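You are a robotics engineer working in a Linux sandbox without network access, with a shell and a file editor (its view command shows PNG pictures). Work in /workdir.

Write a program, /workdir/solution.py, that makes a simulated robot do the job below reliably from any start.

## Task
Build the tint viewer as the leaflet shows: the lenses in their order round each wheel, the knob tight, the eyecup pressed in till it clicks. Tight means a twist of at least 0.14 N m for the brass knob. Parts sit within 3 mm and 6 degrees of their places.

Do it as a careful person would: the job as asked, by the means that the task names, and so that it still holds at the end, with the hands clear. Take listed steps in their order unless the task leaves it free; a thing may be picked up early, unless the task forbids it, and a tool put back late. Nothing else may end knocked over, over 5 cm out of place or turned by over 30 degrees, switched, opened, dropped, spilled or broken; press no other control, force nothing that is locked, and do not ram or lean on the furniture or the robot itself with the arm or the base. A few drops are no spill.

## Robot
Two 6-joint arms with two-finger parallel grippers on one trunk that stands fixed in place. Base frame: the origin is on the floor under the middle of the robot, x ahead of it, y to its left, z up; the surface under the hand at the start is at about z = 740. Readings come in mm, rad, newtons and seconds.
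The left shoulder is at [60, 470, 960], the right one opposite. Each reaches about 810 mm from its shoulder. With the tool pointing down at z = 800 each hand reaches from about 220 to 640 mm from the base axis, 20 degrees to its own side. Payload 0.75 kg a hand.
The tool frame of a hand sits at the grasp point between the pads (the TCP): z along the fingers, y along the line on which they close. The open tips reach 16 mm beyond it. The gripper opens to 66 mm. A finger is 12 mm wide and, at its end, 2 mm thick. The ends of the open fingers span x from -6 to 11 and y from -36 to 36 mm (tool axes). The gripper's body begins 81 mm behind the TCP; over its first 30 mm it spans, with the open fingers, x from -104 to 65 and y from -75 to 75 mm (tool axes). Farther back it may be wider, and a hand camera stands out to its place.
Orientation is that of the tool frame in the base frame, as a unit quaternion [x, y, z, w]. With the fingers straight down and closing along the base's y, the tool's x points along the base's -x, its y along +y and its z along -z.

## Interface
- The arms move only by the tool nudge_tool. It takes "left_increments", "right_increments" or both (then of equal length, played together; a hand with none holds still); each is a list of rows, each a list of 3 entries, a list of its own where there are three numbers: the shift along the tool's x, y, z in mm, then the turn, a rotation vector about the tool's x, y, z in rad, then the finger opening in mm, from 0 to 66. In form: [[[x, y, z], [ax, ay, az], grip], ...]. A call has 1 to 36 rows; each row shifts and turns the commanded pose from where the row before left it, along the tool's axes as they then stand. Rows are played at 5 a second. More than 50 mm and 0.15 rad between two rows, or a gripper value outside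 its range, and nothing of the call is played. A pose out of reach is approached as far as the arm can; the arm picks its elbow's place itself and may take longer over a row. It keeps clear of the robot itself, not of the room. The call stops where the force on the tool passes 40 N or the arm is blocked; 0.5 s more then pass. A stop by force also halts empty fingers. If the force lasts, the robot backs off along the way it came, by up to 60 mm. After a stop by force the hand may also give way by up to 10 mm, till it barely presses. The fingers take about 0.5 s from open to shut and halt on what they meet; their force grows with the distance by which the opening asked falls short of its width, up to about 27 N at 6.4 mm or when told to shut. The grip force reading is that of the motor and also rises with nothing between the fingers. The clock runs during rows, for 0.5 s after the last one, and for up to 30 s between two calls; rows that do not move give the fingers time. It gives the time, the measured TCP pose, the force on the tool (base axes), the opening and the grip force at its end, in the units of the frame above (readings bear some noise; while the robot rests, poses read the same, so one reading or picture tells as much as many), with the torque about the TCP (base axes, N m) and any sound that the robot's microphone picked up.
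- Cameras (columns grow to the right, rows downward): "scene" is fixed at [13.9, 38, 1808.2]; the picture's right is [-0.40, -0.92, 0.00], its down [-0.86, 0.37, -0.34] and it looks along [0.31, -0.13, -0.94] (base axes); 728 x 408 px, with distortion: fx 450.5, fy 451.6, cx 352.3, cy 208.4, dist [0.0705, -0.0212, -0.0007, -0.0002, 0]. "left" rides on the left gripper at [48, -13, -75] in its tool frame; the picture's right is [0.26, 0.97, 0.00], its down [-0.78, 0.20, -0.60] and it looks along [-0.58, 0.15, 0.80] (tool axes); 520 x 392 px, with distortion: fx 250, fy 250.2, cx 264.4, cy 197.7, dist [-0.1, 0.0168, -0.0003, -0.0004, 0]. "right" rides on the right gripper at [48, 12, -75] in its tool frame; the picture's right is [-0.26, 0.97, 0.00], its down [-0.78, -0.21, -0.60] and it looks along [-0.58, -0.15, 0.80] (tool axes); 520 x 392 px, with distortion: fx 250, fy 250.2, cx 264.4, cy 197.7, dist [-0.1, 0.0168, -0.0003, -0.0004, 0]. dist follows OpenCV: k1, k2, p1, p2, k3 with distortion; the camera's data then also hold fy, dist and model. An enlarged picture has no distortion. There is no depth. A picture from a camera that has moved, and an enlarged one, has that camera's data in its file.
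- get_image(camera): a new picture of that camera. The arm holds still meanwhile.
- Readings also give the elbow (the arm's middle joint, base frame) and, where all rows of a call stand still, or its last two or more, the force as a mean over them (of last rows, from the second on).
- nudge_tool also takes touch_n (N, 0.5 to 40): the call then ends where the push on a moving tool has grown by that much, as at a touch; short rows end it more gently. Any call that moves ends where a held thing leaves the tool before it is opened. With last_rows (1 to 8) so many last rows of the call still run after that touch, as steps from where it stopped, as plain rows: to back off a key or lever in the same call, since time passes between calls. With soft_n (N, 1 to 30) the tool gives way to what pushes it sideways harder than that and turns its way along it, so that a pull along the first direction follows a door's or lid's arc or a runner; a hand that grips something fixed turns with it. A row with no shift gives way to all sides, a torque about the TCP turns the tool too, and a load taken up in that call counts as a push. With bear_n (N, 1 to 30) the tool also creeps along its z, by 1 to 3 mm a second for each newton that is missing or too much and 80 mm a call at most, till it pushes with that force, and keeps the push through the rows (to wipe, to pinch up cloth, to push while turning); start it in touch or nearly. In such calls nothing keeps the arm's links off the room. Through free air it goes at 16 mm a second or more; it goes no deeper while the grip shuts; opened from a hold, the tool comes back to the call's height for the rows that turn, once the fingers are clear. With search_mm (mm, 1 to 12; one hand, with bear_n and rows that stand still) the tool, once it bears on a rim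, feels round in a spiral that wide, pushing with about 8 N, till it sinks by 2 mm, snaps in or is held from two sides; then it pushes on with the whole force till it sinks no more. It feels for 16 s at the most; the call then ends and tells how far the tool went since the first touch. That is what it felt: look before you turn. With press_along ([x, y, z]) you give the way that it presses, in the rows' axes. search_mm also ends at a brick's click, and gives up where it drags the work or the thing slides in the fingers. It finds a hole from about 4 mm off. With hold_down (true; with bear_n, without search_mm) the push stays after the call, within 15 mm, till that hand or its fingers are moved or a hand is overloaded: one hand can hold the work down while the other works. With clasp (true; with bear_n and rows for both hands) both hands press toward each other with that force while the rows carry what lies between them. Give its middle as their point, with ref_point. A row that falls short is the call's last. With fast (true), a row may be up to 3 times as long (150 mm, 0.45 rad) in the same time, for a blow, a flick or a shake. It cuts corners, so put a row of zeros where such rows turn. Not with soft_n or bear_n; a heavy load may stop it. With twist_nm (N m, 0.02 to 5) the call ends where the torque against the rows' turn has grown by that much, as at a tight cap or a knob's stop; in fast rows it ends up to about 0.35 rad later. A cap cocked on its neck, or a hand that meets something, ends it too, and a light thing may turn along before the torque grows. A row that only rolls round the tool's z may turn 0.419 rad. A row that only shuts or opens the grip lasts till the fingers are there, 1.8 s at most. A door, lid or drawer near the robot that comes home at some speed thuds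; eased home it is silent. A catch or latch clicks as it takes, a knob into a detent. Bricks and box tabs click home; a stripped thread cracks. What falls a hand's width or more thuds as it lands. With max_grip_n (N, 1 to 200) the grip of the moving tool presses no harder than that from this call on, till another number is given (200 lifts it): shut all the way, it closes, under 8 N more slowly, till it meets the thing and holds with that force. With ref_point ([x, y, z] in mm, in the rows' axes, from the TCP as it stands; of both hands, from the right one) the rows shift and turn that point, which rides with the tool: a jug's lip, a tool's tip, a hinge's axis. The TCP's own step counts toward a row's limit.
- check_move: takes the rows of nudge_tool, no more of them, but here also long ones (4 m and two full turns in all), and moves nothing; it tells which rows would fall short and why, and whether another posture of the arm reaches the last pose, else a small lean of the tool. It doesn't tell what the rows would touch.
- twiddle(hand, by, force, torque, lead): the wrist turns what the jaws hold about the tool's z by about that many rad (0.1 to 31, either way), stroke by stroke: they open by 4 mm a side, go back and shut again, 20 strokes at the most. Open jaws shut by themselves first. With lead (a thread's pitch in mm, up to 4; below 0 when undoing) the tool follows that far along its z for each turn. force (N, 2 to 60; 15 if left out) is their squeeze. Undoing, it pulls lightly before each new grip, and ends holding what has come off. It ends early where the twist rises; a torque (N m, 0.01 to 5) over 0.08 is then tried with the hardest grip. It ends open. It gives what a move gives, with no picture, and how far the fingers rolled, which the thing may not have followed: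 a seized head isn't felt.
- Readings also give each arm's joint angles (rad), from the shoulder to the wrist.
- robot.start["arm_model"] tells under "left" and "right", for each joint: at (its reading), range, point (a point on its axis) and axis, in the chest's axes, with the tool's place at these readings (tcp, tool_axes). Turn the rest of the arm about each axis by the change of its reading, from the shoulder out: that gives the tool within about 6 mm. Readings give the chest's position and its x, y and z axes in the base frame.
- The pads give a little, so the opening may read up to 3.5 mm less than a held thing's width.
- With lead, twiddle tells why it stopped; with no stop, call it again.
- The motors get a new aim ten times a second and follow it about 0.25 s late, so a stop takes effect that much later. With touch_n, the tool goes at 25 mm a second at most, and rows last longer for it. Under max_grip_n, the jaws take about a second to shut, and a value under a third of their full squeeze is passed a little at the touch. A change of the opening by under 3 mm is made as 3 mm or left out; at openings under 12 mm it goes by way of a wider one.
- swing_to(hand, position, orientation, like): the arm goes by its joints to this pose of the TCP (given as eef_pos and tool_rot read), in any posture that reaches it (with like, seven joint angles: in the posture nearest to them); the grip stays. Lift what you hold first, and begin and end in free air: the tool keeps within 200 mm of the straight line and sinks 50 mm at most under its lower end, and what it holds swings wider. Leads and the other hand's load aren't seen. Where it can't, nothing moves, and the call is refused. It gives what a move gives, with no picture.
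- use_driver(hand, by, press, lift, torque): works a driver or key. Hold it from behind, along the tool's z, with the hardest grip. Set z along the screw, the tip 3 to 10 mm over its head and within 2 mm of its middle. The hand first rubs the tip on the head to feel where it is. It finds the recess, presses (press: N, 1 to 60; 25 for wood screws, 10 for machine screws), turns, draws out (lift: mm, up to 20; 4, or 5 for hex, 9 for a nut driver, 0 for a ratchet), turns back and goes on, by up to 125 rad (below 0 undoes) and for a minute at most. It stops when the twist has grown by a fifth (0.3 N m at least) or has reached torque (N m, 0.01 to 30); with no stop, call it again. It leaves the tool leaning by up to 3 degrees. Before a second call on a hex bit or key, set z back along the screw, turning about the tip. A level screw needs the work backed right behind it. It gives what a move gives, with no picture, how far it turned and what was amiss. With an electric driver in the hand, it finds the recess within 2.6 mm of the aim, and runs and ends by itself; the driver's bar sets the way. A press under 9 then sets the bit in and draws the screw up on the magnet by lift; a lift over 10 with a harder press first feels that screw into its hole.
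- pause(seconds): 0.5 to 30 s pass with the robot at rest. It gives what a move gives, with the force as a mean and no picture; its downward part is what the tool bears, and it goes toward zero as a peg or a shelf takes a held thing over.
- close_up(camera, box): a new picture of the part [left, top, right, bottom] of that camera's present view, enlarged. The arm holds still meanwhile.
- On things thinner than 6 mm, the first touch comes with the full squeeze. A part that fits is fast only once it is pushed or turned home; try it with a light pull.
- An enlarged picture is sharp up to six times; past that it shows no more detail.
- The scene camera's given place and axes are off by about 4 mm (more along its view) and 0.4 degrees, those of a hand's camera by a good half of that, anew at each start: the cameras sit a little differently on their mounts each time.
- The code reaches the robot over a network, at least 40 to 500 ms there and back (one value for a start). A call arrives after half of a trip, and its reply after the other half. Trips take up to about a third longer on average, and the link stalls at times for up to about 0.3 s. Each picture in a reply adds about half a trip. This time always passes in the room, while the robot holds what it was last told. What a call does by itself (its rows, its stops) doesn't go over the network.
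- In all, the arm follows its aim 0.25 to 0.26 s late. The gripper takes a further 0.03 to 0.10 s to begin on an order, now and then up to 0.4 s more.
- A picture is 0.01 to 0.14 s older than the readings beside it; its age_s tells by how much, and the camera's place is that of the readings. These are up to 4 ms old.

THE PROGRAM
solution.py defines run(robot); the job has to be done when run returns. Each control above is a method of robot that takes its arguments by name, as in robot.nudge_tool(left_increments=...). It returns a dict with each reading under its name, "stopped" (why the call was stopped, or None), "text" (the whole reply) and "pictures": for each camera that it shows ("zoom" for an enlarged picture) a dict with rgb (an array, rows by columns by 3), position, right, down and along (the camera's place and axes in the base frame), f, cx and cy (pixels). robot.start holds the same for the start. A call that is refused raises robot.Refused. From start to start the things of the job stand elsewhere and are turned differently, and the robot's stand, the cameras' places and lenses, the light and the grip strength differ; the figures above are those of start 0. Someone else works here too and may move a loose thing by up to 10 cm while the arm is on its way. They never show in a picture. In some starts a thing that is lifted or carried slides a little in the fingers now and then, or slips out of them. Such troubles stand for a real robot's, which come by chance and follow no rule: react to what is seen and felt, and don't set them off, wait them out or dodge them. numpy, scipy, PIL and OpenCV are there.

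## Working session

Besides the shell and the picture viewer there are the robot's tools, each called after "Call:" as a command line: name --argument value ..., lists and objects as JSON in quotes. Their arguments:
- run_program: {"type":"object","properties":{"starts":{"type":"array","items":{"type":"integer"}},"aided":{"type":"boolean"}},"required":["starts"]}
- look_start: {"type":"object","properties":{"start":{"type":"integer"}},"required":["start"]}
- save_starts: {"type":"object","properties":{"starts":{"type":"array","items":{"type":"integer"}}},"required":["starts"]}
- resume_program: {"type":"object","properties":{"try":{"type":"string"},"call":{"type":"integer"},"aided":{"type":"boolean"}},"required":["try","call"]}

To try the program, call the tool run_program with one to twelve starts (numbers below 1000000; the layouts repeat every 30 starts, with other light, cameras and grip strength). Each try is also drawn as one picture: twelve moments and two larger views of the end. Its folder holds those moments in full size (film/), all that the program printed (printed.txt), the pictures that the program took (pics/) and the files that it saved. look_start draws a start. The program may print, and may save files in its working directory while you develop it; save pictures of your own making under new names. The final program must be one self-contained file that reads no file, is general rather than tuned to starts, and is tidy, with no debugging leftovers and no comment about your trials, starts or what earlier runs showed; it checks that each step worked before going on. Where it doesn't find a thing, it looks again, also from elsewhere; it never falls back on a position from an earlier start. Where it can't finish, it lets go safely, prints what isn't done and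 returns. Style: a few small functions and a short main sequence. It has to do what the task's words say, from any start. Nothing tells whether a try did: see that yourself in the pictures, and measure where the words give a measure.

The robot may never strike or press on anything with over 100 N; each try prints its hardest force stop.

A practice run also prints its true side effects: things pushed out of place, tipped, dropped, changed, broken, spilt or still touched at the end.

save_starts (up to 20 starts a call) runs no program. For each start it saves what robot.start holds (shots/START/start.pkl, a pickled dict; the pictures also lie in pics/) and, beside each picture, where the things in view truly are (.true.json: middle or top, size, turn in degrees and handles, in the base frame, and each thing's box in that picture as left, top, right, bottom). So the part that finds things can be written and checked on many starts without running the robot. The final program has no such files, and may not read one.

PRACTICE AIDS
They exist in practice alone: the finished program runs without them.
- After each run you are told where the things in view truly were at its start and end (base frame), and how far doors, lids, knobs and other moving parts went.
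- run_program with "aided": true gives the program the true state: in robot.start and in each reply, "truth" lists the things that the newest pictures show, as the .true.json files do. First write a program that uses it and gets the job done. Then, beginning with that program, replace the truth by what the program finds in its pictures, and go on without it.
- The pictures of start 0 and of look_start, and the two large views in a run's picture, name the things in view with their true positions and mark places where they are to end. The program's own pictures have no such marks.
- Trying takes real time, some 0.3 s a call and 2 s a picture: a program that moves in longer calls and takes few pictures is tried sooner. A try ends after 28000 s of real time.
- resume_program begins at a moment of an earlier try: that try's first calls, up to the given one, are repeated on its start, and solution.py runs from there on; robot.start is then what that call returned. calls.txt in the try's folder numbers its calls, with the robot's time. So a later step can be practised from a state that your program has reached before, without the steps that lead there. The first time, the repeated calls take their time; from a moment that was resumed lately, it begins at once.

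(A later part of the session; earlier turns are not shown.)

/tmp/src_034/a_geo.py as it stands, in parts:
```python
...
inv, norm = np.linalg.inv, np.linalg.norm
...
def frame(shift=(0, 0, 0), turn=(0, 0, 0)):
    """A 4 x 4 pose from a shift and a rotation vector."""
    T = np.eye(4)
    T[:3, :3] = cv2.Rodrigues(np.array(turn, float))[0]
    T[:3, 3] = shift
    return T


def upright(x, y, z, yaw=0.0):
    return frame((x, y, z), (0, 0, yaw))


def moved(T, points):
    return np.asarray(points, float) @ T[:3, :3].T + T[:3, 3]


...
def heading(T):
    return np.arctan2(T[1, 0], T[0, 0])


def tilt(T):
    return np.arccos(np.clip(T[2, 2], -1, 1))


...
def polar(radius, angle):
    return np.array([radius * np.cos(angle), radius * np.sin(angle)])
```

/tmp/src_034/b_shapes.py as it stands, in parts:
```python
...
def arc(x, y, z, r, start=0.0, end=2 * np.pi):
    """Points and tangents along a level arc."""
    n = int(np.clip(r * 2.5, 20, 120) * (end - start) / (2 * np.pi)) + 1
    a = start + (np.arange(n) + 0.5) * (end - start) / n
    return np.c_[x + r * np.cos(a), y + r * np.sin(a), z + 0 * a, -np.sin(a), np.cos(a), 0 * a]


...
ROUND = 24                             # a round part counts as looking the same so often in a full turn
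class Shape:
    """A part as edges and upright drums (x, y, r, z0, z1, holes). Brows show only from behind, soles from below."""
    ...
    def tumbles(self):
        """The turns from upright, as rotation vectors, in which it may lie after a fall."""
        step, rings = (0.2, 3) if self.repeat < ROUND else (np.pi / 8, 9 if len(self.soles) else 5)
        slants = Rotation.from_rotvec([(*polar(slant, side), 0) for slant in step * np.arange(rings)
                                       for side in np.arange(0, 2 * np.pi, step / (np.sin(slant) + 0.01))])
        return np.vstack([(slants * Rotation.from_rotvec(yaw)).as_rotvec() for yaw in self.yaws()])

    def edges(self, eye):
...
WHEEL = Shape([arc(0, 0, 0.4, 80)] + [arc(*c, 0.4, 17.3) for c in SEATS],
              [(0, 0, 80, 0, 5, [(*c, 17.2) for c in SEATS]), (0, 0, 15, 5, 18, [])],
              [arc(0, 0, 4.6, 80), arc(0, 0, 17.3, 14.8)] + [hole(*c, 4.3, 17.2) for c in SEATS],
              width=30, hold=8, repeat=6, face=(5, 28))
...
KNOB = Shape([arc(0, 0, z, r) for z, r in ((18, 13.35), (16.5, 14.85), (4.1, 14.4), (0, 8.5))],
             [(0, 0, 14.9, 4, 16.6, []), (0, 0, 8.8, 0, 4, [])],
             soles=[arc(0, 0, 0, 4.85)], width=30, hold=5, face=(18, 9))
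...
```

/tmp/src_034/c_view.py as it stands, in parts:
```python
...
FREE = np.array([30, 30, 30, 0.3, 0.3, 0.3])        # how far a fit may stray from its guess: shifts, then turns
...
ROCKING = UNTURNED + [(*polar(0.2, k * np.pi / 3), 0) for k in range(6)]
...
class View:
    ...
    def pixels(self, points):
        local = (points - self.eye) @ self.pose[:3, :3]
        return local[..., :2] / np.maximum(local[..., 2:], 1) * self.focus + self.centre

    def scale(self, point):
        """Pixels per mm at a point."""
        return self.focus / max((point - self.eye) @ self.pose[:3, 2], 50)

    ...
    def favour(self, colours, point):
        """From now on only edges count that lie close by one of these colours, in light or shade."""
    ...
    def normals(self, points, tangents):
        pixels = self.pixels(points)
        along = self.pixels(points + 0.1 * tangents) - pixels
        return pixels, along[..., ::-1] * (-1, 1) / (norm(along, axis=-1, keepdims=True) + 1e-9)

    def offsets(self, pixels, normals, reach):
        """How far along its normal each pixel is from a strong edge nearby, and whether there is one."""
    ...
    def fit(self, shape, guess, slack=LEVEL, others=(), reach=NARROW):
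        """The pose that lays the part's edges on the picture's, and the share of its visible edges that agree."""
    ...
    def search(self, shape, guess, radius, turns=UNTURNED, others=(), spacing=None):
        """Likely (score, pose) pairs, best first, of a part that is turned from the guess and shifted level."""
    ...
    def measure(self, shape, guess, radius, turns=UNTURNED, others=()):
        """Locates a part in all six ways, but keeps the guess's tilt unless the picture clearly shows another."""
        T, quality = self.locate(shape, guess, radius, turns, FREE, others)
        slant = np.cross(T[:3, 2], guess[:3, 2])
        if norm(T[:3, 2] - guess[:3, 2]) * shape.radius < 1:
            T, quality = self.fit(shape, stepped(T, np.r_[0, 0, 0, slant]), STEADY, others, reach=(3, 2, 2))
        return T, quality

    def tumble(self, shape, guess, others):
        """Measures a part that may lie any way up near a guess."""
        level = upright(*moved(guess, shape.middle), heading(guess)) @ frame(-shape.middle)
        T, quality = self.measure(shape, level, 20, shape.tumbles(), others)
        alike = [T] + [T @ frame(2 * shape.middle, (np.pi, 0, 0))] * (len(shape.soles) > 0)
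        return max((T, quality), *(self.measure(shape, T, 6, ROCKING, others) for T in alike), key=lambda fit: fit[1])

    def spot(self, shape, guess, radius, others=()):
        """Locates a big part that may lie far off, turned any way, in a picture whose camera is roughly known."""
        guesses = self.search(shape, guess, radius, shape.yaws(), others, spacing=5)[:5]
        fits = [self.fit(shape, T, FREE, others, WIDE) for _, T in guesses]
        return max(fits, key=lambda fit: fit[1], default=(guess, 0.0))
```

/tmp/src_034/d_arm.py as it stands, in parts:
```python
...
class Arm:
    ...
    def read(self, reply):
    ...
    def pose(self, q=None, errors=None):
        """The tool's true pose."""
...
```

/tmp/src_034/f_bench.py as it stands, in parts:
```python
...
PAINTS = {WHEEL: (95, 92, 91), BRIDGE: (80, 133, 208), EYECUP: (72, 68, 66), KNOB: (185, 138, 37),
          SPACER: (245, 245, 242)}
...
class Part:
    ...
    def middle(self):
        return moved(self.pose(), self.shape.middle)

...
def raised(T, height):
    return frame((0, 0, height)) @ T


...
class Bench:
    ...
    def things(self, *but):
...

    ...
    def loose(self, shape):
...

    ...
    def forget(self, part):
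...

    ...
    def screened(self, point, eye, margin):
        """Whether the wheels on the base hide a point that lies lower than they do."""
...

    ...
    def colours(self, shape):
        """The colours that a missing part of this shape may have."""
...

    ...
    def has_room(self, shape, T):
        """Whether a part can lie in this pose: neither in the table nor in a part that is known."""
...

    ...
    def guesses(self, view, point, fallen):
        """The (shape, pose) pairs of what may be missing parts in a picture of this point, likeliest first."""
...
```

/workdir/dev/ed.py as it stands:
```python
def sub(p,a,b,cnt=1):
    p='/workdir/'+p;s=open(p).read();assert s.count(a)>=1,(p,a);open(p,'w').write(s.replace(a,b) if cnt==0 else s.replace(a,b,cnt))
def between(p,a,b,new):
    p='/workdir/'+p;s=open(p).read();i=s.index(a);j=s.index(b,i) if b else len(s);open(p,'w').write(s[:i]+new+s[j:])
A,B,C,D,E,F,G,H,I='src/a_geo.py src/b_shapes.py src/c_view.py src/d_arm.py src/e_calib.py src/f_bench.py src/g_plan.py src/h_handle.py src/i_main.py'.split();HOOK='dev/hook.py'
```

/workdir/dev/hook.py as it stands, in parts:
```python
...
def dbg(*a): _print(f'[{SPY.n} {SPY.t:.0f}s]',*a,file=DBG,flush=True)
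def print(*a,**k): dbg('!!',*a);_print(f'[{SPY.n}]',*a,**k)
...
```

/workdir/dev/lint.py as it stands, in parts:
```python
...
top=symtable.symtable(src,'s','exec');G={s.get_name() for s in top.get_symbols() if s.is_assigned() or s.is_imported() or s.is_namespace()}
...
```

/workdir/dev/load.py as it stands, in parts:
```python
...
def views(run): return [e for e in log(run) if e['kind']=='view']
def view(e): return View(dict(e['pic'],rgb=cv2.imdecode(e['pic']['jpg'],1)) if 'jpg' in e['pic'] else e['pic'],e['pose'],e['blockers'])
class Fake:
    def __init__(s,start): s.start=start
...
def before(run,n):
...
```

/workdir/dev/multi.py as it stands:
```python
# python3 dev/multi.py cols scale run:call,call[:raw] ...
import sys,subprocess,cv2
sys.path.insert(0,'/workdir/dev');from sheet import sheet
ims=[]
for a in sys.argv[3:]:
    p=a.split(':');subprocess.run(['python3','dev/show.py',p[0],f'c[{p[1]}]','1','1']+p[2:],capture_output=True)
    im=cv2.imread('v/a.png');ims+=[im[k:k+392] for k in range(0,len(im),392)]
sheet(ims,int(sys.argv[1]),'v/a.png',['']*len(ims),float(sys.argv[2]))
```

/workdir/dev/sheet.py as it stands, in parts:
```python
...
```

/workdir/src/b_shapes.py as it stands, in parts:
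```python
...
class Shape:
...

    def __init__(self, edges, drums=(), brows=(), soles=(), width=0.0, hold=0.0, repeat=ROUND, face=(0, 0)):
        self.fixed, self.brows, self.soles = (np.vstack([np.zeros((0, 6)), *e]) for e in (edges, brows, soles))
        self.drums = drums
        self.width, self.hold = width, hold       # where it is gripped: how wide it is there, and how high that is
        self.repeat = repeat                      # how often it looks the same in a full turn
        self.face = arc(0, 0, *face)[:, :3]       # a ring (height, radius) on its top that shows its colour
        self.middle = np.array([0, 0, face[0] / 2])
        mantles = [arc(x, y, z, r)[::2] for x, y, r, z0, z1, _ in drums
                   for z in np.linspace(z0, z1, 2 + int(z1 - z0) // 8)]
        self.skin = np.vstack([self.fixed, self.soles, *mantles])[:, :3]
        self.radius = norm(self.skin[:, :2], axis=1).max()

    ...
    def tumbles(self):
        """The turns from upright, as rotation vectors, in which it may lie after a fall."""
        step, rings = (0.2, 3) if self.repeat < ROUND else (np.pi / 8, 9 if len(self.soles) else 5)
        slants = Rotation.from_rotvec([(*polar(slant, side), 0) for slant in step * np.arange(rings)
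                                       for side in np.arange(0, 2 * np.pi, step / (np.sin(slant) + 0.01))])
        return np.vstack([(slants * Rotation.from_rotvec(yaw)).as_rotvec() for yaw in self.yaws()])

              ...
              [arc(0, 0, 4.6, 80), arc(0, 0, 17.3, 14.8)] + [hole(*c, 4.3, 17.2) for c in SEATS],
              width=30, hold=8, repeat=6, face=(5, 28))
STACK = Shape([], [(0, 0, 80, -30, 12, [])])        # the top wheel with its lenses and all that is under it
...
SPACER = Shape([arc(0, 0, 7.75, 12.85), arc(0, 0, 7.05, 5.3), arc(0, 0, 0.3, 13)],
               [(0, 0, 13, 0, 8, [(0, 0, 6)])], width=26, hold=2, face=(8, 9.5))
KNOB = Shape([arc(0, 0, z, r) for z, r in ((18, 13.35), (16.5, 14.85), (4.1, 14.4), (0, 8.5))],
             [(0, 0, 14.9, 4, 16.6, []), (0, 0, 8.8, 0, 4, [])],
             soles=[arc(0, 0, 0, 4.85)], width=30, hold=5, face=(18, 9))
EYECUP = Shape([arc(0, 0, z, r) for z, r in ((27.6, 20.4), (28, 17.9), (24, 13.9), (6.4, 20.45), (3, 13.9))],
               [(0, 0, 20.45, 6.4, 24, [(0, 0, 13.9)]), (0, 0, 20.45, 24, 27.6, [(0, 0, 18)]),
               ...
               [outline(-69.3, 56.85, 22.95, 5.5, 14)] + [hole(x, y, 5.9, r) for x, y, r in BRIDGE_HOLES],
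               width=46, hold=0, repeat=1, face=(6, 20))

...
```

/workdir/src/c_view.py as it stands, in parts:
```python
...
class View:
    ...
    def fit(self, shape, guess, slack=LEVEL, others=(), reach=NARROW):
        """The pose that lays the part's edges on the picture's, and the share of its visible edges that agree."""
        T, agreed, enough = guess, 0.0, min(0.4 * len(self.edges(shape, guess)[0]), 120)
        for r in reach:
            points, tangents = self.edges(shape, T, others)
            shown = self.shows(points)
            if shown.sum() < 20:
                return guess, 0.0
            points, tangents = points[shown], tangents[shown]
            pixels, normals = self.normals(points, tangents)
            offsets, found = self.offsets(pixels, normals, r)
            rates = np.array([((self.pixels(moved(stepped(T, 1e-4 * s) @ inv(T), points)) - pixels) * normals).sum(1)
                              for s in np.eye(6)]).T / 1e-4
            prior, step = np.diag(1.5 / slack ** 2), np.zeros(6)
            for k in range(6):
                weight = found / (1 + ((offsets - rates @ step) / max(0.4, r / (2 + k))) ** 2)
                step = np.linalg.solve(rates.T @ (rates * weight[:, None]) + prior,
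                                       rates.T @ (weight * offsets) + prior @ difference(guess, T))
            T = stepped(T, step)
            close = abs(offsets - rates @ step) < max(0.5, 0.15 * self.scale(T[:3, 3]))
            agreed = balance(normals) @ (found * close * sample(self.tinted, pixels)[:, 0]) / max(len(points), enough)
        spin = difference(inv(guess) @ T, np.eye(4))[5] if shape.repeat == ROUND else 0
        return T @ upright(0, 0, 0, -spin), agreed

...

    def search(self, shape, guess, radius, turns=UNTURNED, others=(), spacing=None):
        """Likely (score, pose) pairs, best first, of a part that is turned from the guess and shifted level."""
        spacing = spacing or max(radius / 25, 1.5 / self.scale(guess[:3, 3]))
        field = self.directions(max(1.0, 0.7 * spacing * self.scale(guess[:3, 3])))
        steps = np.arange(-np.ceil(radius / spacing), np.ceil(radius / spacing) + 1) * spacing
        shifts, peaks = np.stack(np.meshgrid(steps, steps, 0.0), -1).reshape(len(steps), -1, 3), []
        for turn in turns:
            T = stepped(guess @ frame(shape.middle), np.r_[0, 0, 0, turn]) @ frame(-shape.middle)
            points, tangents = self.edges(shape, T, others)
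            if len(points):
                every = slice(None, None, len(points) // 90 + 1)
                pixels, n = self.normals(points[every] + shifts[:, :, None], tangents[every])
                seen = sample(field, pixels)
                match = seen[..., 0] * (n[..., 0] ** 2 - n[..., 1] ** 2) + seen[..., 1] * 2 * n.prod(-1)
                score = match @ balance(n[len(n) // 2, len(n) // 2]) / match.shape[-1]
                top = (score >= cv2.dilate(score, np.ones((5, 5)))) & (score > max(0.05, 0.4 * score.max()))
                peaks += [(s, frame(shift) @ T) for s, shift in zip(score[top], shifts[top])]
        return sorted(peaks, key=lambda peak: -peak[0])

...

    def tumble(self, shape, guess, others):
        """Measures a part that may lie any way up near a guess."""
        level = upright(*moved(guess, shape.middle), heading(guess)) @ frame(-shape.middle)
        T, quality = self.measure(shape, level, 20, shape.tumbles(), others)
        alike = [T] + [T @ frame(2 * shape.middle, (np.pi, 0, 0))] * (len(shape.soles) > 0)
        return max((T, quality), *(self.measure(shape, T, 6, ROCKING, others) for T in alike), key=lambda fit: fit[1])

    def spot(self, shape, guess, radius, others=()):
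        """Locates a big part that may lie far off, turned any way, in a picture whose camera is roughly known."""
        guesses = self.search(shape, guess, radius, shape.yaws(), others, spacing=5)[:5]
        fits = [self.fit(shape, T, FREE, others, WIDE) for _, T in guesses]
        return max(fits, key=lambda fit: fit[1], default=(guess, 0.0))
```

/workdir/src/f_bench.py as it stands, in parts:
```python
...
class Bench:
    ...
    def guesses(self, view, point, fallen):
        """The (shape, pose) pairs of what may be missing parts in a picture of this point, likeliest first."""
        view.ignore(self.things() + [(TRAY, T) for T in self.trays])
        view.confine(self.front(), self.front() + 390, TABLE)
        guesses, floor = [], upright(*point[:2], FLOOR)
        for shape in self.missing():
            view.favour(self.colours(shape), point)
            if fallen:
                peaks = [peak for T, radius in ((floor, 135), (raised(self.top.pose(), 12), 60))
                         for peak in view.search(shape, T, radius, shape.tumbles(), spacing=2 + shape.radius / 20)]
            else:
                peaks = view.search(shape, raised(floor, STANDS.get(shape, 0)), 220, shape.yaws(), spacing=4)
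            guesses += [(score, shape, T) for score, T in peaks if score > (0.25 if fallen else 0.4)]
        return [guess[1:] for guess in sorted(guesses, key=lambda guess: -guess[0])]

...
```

View /workdir/v/a.png

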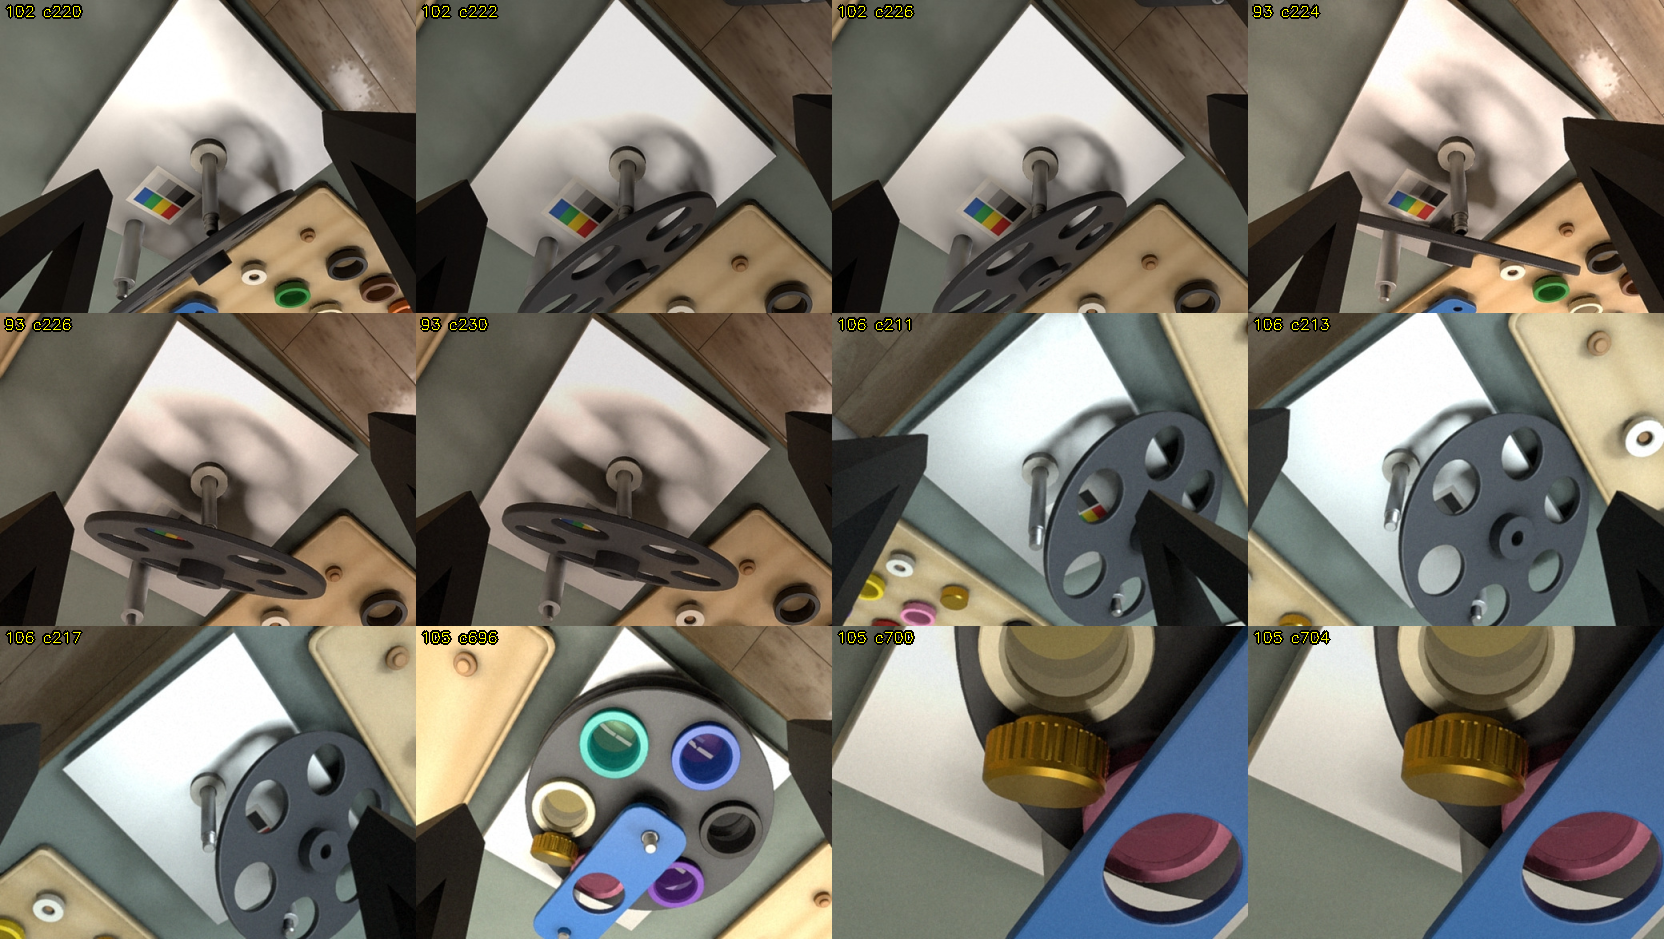

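```bash
cd /workdir && cat > /tmp/e.py <<'EOF'
exec(open('/workdir/dev/ed.py').read())
sub(B,'(0.2, 3) if self.repeat < ROUND','(0.2, 3 if self.repeat == 1 else 6) if self.repeat < ROUND')
sub(B,'''        step, rings = (0.2, 3 if self.repeat == 1 else 6) if self.repeat < ROUND else (np.pi / 8, 9 if len(self.soles) else 5)
        slants = Rotation.from_rotvec([(*polar(slant, side), 0) for slant in step * np.arange(rings)
''','''        step = np.pi / 8 if self.repeat == ROUND else 0.2
        slants = Rotation.from_rotvec([(*polar(slant, side), 0) for slant in np.arange(0, self.slant + 0.01, step)
''')
sub(B,'repeat=ROUND, face=(0, 0)):','repeat=ROUND, face=(0, 0), slant=np.pi):')
sub(B,'''        self.face = arc''','''        self.slant = slant                        # how far from upright it is looked for after a fall
        self.face = arc''')
sub(B,'repeat=6, face=(5, 28))','repeat=6, face=(5, 28), slant=1.0)')
sub(B,'face=(8, 9.5))','face=(8, 9.5), slant=np.pi / 2)')
sub(B,'face=(6, 20))','face=(6, 20), slant=0.6)')
sub(C,'''others=(), spacing=None):
        """Likely (score, pose) pairs, best first, of a part that is turned from the guess and shifted level."""
''','''others=(), spacing=None, resting=False):
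        """Likely (score, pose) pairs, best first: the guess turned about its middle, or on the ground, and shifted."""
''')
sub(C,'''            points, tangents = self.edges(shape, T, others)
            if len(points):
''','''            T[2, 3] += guess[2, 3] - moved(T, shape.skin)[:, 2].min() if resting else 0
            points, tangents = self.edges(shape, T, others)
            if len(points):
''')
sub(F,'''                peaks = [peak for T, radius in ((floor, 135), (raised(self.top.pose(), 12), 60))
                         for peak in view.search(shape, T, radius, shape.tumbles(), spacing=2 + shape.radius / 20)]
''','''                peaks = [peak for T, radius in ((floor, 135), (raised(self.top.pose(), 10), 70))
                         for peak in view.search(shape, T, radius, shape.tumbles(), (), 2 + shape.radius / 20, True)]
''')
EOF
python3 /tmp/e.py; python3 dev/lint.py | grep -v "unused local"; cat > /tmp/s2.py <<'EOF'
exec(open('/workdir/dev/load.py').read())
import time
for run,n0,shape,true,src in (('034_start102',211,WHEEL,(377,-9,808),(533,230)),('034_start93',215,WHEEL,(366,-34,817),(533,230)),('034_start106',203,WHEEL,(451,80,794),(583,330))):
    b=before(run,n0);b.forget(min(b.loose(shape),key=lambda p:norm(p.middle()[:2]-src)))
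    V=[e for e in views(run) if e['n']>n0 and not e['fits']][0:6:2]
    for e in V:
        v=view(e);t=time.time();pt=np.r_[b.base.pose()[:2,3],745]
        out=[]
        for sh,T in b.guesses(v,pt,True):
            m=moved(T,shape.middle)
            if all(norm(m-o[0])>shape.radius+8 for o in out) and not b.screened(m,v.eye,-8): out.append((m,round(np.degrees(tilt(T))),T))
        t=time.time()-t
        if out:
            v=view(e);v.favour(b.colours(shape),pt);t2=time.time();T,q=v.tumble(shape,out[0][2],b.things())
        print(run,e['n'],'%.0fs'%t,[(int(norm(m-true)),t) for m,t,_ in out[:5]],out and (round(q,2),moved(T,(0,0,9)).round(),round(np.degrees(tilt(T))),'%.0fs'%(time.time()-t2)),flush=True)
EOF
python3 /tmp/s2.py & python3 dev/multi.py 3 1.0 034_start105:700,704,710; wait
```

```text
unused globals {'hole'}
unused methods set()
stored, never read set()
unknown attrs set()
long lines [(109, 121)]
034_start102 222 26s [(85, 57), (116, 57)] (np.float64(0.48), array([381., -95., 834.]), 49, '28s')
034_start102 230 23s [(103, 57), (97, 57), (7, 46)] (np.float64(0.44), array([315., -88., 839.]), 64, '27s')
034_start102 238 24s [(15, 46), (107, 57), (114, 57)] (np.float64(0.77), array([374., -13., 809.]), 47, '27s')
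034_start93 226 24s [(14, 46), (111, 57), (101, 57), (107, 57), (94, 0)] (np.float64(0.69), array([368., -36., 818.]), 43, '27s')
034_start93 234 25s [(99, 57), (11, 46), (111, 57), (140, 57), (102, 57)] (np.float64(0.59), array([ 367., -136.,  816.]), 74, '29s')
034_start93 242 25s [(31, 57), (99, 57), (93, 57), (113, 57), (89, 57)] (np.float64(0.65), array([367., -36., 818.]), 43, '29s')
034_start106 213 25s [(3, 34), (119, 57), (139, 57), (86, 57)] (np.float64(0.74), array([456.,  82., 795.]), 36, '30s')
034_start106 225 30s [(3, 34), (93, 57), (123, 57)] (np.float64(0.71), array([457.,  82., 795.]), 36, '28s')
034_start106 233 26s [(3, 34), (120, 46), (96, 57)] (np.float64(0.61), array([457.,  82., 795.]), 36, '34s')
```

View /workdir/v/a.png

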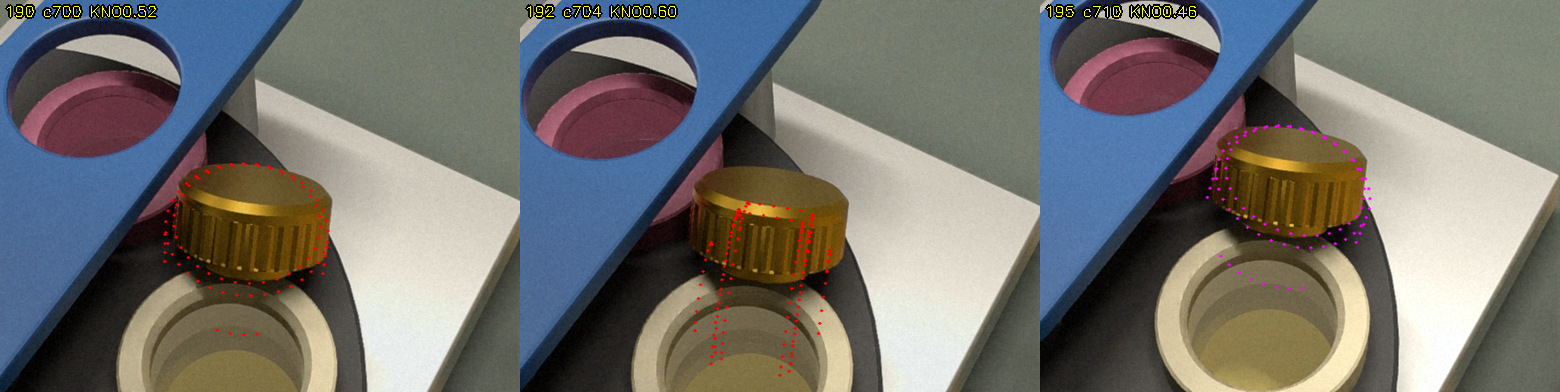

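```bash
cd /workdir && cat > /tmp/s4.py <<'EOF'
exec(open('/workdir/dev/load.py').read())
import time,sys
def d(shape,T,q): return f'{q:.2f} t{np.degrees(tilt(T)):.0f} {moved(T,shape.middle).round().astype(int)}'
def tumble2(self,shape,guess,others):
    middle=moved(guess,shape.middle)
    levels=[upright(*middle+(middle-self.eye)*s,heading(guess))@frame(-shape.middle) for s in (-0.06,0,0.06)]
    peaks=[p for T in levels for p in self.search(shape,T,16,shape.tumbles(),others,1+shape.radius/25)]
    guesses=[T for _,T in sorted(peaks,key=lambda p:-p[0])[:8]]
    guesses+=[T@frame(2*shape.middle,(np.pi,0,0)) for T in guesses[:4] if len(shape.soles)]
    T,q=max((self.measure(shape,T,4,ROCKING,others) for T in guesses),key=lambda f:f[1])
    return max((T,q),self.measure(shape,T,4,ROCKING,others),key=lambda f:f[1])
REG=float(sys.argv[1])
def balance(normals):
    weights = (normals @ inv(normals.T @ normals / len(normals) + REG * np.eye(2)) * normals).sum(1) + 1e-9
    return weights / weights.mean()
for run,ck,n0,shape,ns in (('034_start105','034_start105',686,KNOB,(700,704,710,716,724,730)),('033_start69','032_start69',645,KNOB,(659,683,697))):
  b=before(ck,n0);b.forget(b.loose(shape)[0])
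  for e in views(run):
    if e['n'] not in ns: continue
    v=view(e);g=e['fits'][0]['guess'];point=moved(g,shape.middle);v.favour(b.colours(shape),point);O=b.things()
    t=time.time();r=tumble2(v,shape,g,O)
    print(REG,run[9:],e['n'],point.round(),d(shape,*r),'%.0fs'%(time.time()-t),'room',b.has_room(shape,r[0]),flush=True)
EOF
python3 /tmp/s4.py 0.03 > /tmp/o1 & python3 /tmp/s4.py 0.12 > /tmp/o2; wait; cat /tmp/o1 /tmp/o2
```

```text
0.03 105 700 [443. -89. 812.] 0.64 t41 [439 -92 807] 8s room True
0.03 105 704 [442. -91. 812.] 0.53 t159 [441 -91 793] 7s room True
0.03 105 710 [431. -95. 812.] 0.59 t151 [438 -89 795] 7s room False
0.03 105 716 [440. -90. 812.] 0.68 t41 [438 -92 807] 7s room True
0.03 105 724 [442. -92. 812.] 0.68 t41 [438 -92 808] 7s room True
0.03 105 730 [436. -95. 812.] 0.64 t157 [439 -89 794] 7s room True
0.03 69 659 [397. -35. 754.] 0.68 t121 [396 -36 759] 7s room True
0.03 69 683 [398. -35. 754.] 0.49 t41 [395 -32 756] 7s room True
0.03 69 697 [394. -33. 754.] 0.65 t121 [396 -35 758] 7s room True
0.12 105 700 [443. -89. 812.] 0.65 t42 [439 -92 807] 8s room True
0.12 105 704 [442. -91. 812.] 0.57 t162 [437 -95 798] 7s room True
0.12 105 710 [431. -95. 812.] 0.63 t123 [437 -92 803] 7s room True
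0.12 105 716 [440. -90. 812.] 0.68 t41 [438 -92 807] 7s room True
0.12 105 724 [442. -92. 812.] 0.57 t150 [437 -91 801] 7s room True
0.12 105 730 [436. -95. 812.] 0.64 t157 [439 -89 794] 6s room True
0.12 69 659 [397. -35. 754.] 0.49 t48 [391 -34 763] 7s room True
0.12 69 683 [398. -35. 754.] 0.49 t41 [395 -32 756] 7s room True
0.12 69 697 [394. -33. 754.] 0.65 t121 [396 -35 758] 7s room True
```

```bash
cd /workdir && cat > /tmp/s5.py <<'EOF'
exec(open('/tmp/s4.py').read().split("REG=")[0])
from sheet import sheet
ims=[];import pickle;keep={}
for run,ck,n0,shape,ns in (('034_start105','034_start105',686,KNOB,(716,)),('033_start69','032_start69',645,KNOB,(659,))):
  b=before(ck,n0);b.forget(b.loose(shape)[0])
  for e in views(run):
    if e['n'] not in ns: continue
    v=view(e);g=e['fits'][0]['guess'];point=moved(g,shape.middle);v.favour(b.colours(shape),point);O=b.things()
    T,q=tumble2(v,shape,g,O);keep[run]=T
    P,t=v.edges(shape,T,O);px,n=v.normals(P,t);off,f=v.offsets(px,n,2);ok=f&(abs(off)<0.15*v.scale(P[0]))
    c=v.pixels(moved(T,shape.middle)).astype(int);K=3.4;x0,y0=c[0]-110,max(c[1]-110,0)
    im=cv2.resize(v.rgb[y0:y0+220,x0:x0+220,::-1],None,fx=K,fy=K,interpolation=cv2.INTER_CUBIC)
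    for p,o in zip(px,ok): cv2.circle(im,tuple((((p-(x0,y0))+.5)*K).astype(int)),2,(0,255,0) if o else (255,0,255),-1)
    ims.append(im)
cv2.imwrite('v/a.png',np.hstack(ims));pickle.dump(keep,open('/tmp/true.pkl','wb'))
EOF
python3 /tmp/s5.py
```

```text
(no output)
```

View /workdir/v/a.png

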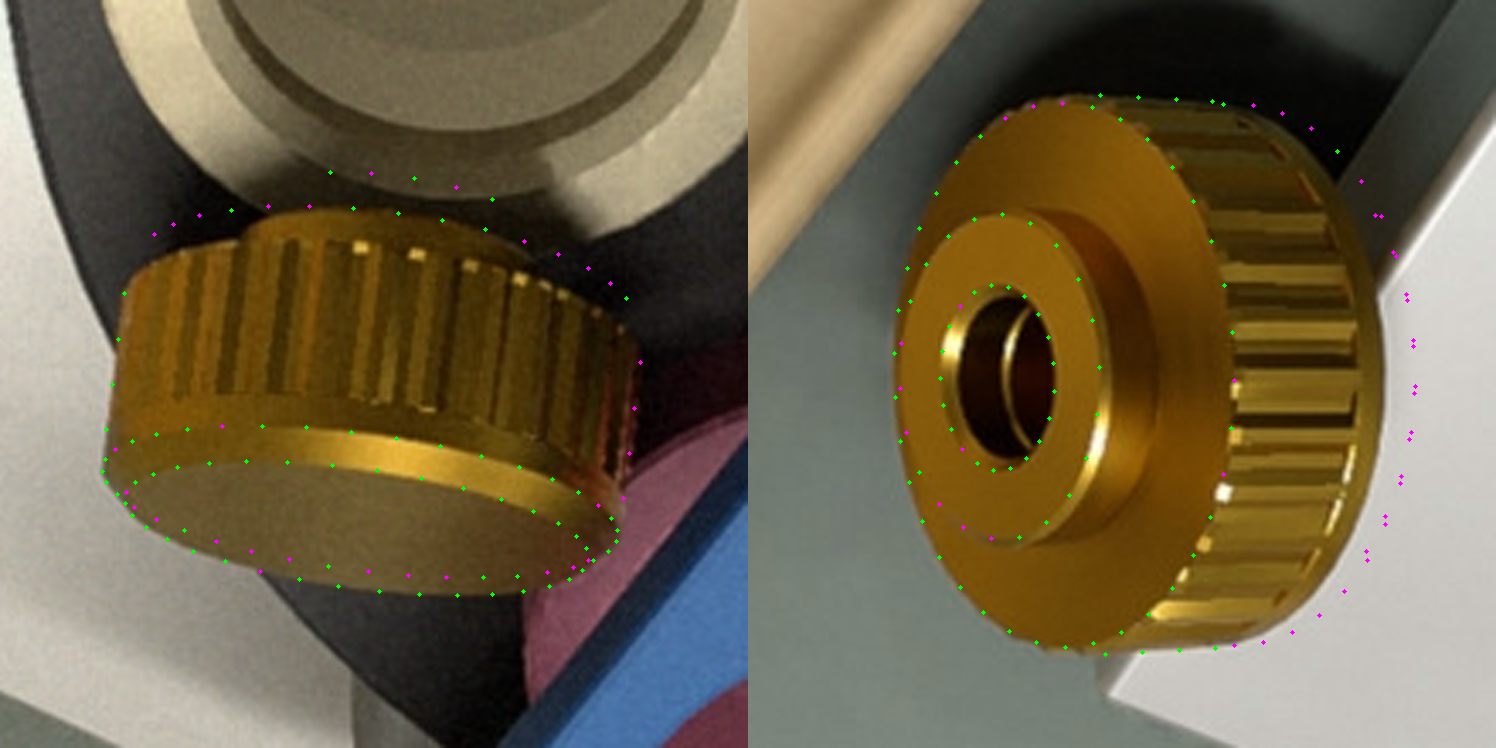

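```bash
cd /workdir && cat > /tmp/s6.py <<'EOF'
exec(open('/workdir/dev/load.py').read())
keep=pickle.load(open('/tmp/true.pkl','rb'))
def knob(zb,rb,z0,r0,cap=13.9): return Shape([arc(0, 0, z, r) for z, r in ((18, 13.35), (16.5, 14.85), (zb, rb), (z0, r0))],
             [(0, 0, 14.9, zb, 16.6, []), (0, 0, 8.8, z0, zb, []),(0,0,cap,16,18,[])],soles=[arc(0, 0, z0, 4.85)], width=30, hold=5, face=(18, 9))
cases=[]
for run,ns,dz in (('034_start105',(700,704,710,716,724,730),0),('033_start69',(659,683,697,707,713),-2)):
    for e in views(run):
        if e['n'] in ns: cases.append((view(e),keep[run]@frame((0,0,dz))))
for run in ('032_start66','032_start60','032_start43'):
    k=0
    for e in views(run):
        F=[f for f in e['fits'] if f['name']=='KNOB' and f['q']>0.75]
        if F and k<3: cases.append((view(e),F[-1]['T']));k+=1
cases=[(v,v.measure(knob(6,14.5,2,8.5),T,3,ROCKING)[0]) for v,T in cases]
def score(p): return np.array([v.fit(knob(*p),T,FREE)[1] for v,T in cases])
p=np.array([6,14.5,2,8.5,13.9]);best=score(p).mean();print(score(p))
for it in range(2):
  for i in range(5):
    for s in (-0.3,0.3,-0.15,0.15):
        x=p.copy();x[i]+=s;m=score(x).mean()
        if m>best:p,best=x,m
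print(p,best,score(p))
EOF
python3 /tmp/s6.py
```

```text
[0.91 0.9  0.9  0.85 0.91 0.85 0.89 0.87 0.85 0.94 0.91 0.91 0.9  0.9  0.88 0.91 0.86 0.79 0.84 0.76]
[ 6.   14.65  2.    8.5  13.9 ] 0.8797276317413283 [0.84 0.86 0.89 0.86 0.88 0.85 0.92 0.88 0.87 0.94 0.94 0.91 0.92 0.95 0.89 0.93 0.86 0.79 0.85 0.78]
```

```bash
cd /workdir && cat > /tmp/e.py <<'EOF'
exec(open('/workdir/dev/ed.py').read())
between(B,'KNOB = Shape(','EYECUP = Shape(','''KNOB = Shape([arc(0, 0, z, r) for z, r in ((18, 13.35), (16.5, 14.85), (6, 14.55), (2, 8.5))],
             [(0, 0, 14.9, 6, 16.6, []), (0, 0, 8.8, 2, 6, []), (0, 0, 13.9, 16, 18, [])],
             soles=[arc(0, 0, 2, 4.85)], width=30, hold=5, face=(18, 9))
''')
between(C,'    def tumble(','    def spot(','''    def tumble(self, shape, guess, others):
        """Measures a part that may lie any way up near a guess, and a little nearer to the camera or farther."""
        middle, turns = moved(guess, shape.middle), shape.tumbles()
        levels = [frame(middle + (middle - self.eye) * share - shape.middle)
                  for share in ((-0.06, 0, 0.06) if shape.repeat == ROUND else (0,))]
        peaks = [peak for T in levels for peak in self.search(shape, T, 16, turns, spacing=1 + shape.radius / 25)]
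        guesses = [T for _, T in sorted(peaks, key=lambda peak: -peak[0])[:8]]
        guesses += [T @ frame(2 * shape.middle, (np.pi, 0, 0)) for T in guesses[:4] if len(shape.soles)]
        T, _ = max((self.measure(shape, T, 4, ROCKING) for T in guesses), key=lambda fit: fit[1])
        return self.measure(shape, T, 4, ROCKING, others)

''')
sub(B,'''    def __init__(self, edges, drums=(), brows=(), soles=(), width=0.0, hold=0.0, repeat=ROUND, face=(0, 0), slant=np.pi):''','''    def __init__(self, edges, drums=(), brows=(), soles=(), width=0, hold=0, repeat=ROUND, face=(0, 0), slant=np.pi):''')
EOF
python3 /tmp/e.py; cat > /tmp/s4.py <<'EOF'
exec(open('/workdir/dev/load.py').read())
import time,sys,re
def d(shape,T,q): return f'{q:.2f} t{np.degrees(tilt(T)):.0f} {moved(T,shape.middle).round().astype(int)}'
CASES=[('034_start105','034_start105',686,KNOB,(700,704,710,716,724,730)),('033_start69','032_start69',645,KNOB,(659,683,697))]
if sys.argv[1]=='b':
  CASES=[]
  for f in sorted(glob.glob('runs/03[14]_start*/dbg.txt')):
    for l in open(f):
        m=re.search(r'\[(\d+) .*inspect (\w+) \[.*?\] ([\d.]+) \+ (.*) tilt ([\d.]+)',l)
        if m and float(m[5])>25: CASES.append((f.split('/')[1],None,int(m[1]),globals()[m[2]],(int(m[1]),),m[2],m[3],m[4],m[5]))
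for run,ck,n0,shape,ns,*info in CASES:
  b=before(ck or run,n0)
  for e in views(run):
    if e['n'] not in ns: continue
    v=view(e);g=e['fits'][0]['guess'];point=moved(g,shape.middle)
    if shape in PAINTS:v.favour(b.colours(shape),point)
    O=[(s,T) for s,T in b.things() if norm(moved(T,s.middle)-point)>15]
    t=time.time();r=v.tumble(shape,frame((3,-3,4))@g,O)
    print(run,e['n'],info,d(shape,*r),'%.0fs'%(time.time()-t),flush=True)
EOF
python3 /tmp/s4.py a > /tmp/o1 & python3 /tmp/s4.py b > /tmp/o2; wait; cat /tmp/o1 /tmp/o2
```

```text
034_start105 700 [] 0.45 t77 [441 -91 815] 4s
034_start105 704 [] 0.45 t118 [436 -94 814] 4s
034_start105 710 [] 0.45 t138 [438 -92 807] 5s
034_start105 716 [] 0.40 t113 [438 -93 811] 3s
034_start105 724 [] 0.41 t117 [439 -93 809] 4s
034_start105 730 [] 0.44 t100 [434 -94 818] 4s
033_start69 659 [] 0.87 t121 [396 -37 759] 4s
033_start69 683 [] 0.89 t121 [396 -37 759] 3s
033_start69 697 [] 0.89 t121 [396 -37 759] 4s
031_start31 290 ['LENS', '0.94', '[ 425. -297.  759.]', '26.4'] 0.95 t26 [ 425 -297  759] 4s
031_start31 313 ['LENS', '0.57', '[ 397. -101.  763.]', '142.4'] 0.56 t39 [ 398 -100  758] 4s
031_start31 384 ['LENS', '0.89', '[ 448. -227.  761.]', '33.5'] 0.90 t33 [ 448 -227  760] 5s
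031_start36 818 ['SPACER', '0.77', '[479. 179. 760.]', '42.4'] 0.21 t72 [495 175 771] 3s
031_start38 332 ['LENS', '0.91', '[ 385. -235.  754.]', '180.0'] 0.88 t180 [ 385 -236  753] 4s
031_start38 940 ['EYECUP', '0.84', '[ 488. -168.  760.]', '89.7'] 0.86 t90 [ 488 -168  761] 5s
031_start38 1064 ['EYECUP', '0.86', '[ 488. -168.  761.]', '90.0'] 0.86 t90 [ 488 -168  762] 4s
031_start38 1231 ['EYECUP', '0.84', '[ 488. -168.  761.]', '90.0'] 0.86 t90 [ 488 -168  762] 4s
031_start39 499 ['LENS', '0.87', '[278. 134. 748.]', '179.6'] 0.85 t180 [277 134 748] 4s
031_start42 275 ['LENS', '0.92', '[ 414. -354.  760.]', '30.6'] 0.93 t31 [ 414 -355  759] 4s
031_start42 603 ['SPACER', '0.77', '[ 580. -203.  750.]', '30.3'] 0.48 t27 [ 599 -211  758] 4s
031_start44 888 ['SPACER', '0.65', '[232. -26. 792.]', '69.6'] 0.00 t50 [274 -14 759] 3s
031_start44 1065 ['SPACER', '0.58', '[467.  76. 747.]', '62.7'] 0.38 t57 [465  83 762] 3s
031_start44 1091 ['SPACER', '0.58', '[477.  88. 761.]', '62.6'] 0.68 t58 [508 110 774] 3s
031_start44 1297 ['SPACER', '0.93', '[478. 141. 756.]', '61.8'] 0.53 t83 [486 127 766] 4s
031_start44 1368 ['SPACER', '0.65', '[ 315. -108.  805.]', '67.2'] 0.00 t46 [302 -79 783] 3s
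031_start45 527 ['LENS', '0.56', '[ 361. -100.  789.]', '117.2'] 0.44 t97 [ 373 -100  775] 4s
031_start48 423 ['LENS', '0.71', '[ 362. -146.  779.]', '62.2'] 0.71 t62 [ 363 -147  779] 4s
034_start100 901 ['KNOB', '0.75', '[ 389. -183.  754.]', '179.4'] 0.90 t180 [ 390 -184  756] 4s
034_start100 1032 ['EYECUP', '0.87', '[ 405. -148.  766.]', '90.0'] 0.79 t90 [ 405 -149  766] 4s
034_start101 634 ['LENS', '0.85', '[398. -90. 748.]', '179.8'] 0.88 t180 [399 -90 749] 6s
034_start101 874 ['KNOB', '0.84', '[349.   7. 833.]', '27.3'] 0.85 t27 [348   6 834] 5s
034_start92 590 ['WHEEL', '0.82', '[392. -35. 785.]', '31.5'] 0.82 t31 [392 -35 785] 5s
034_start92 869 ['KNOB', '0.85', '[368. -22. 812.]', '177.4'] 0.69 t180 [369 -22 813] 4s
034_start94 762 ['KNOB', '0.83', '[ 471. -147.  749.]', '179.5'] 0.96 t180 [ 471 -148  751] 5s
034_start95 842 ['KNOB', '0.86', '[336. -22. 813.]', '169.2'] 0.33 t33 [325  10 852] 4s
034_start95 974 ['EYECUP', '0.73', '[486. -45. 754.]', '179.4'] 0.63 t180 [486 -45 755] 5s
```

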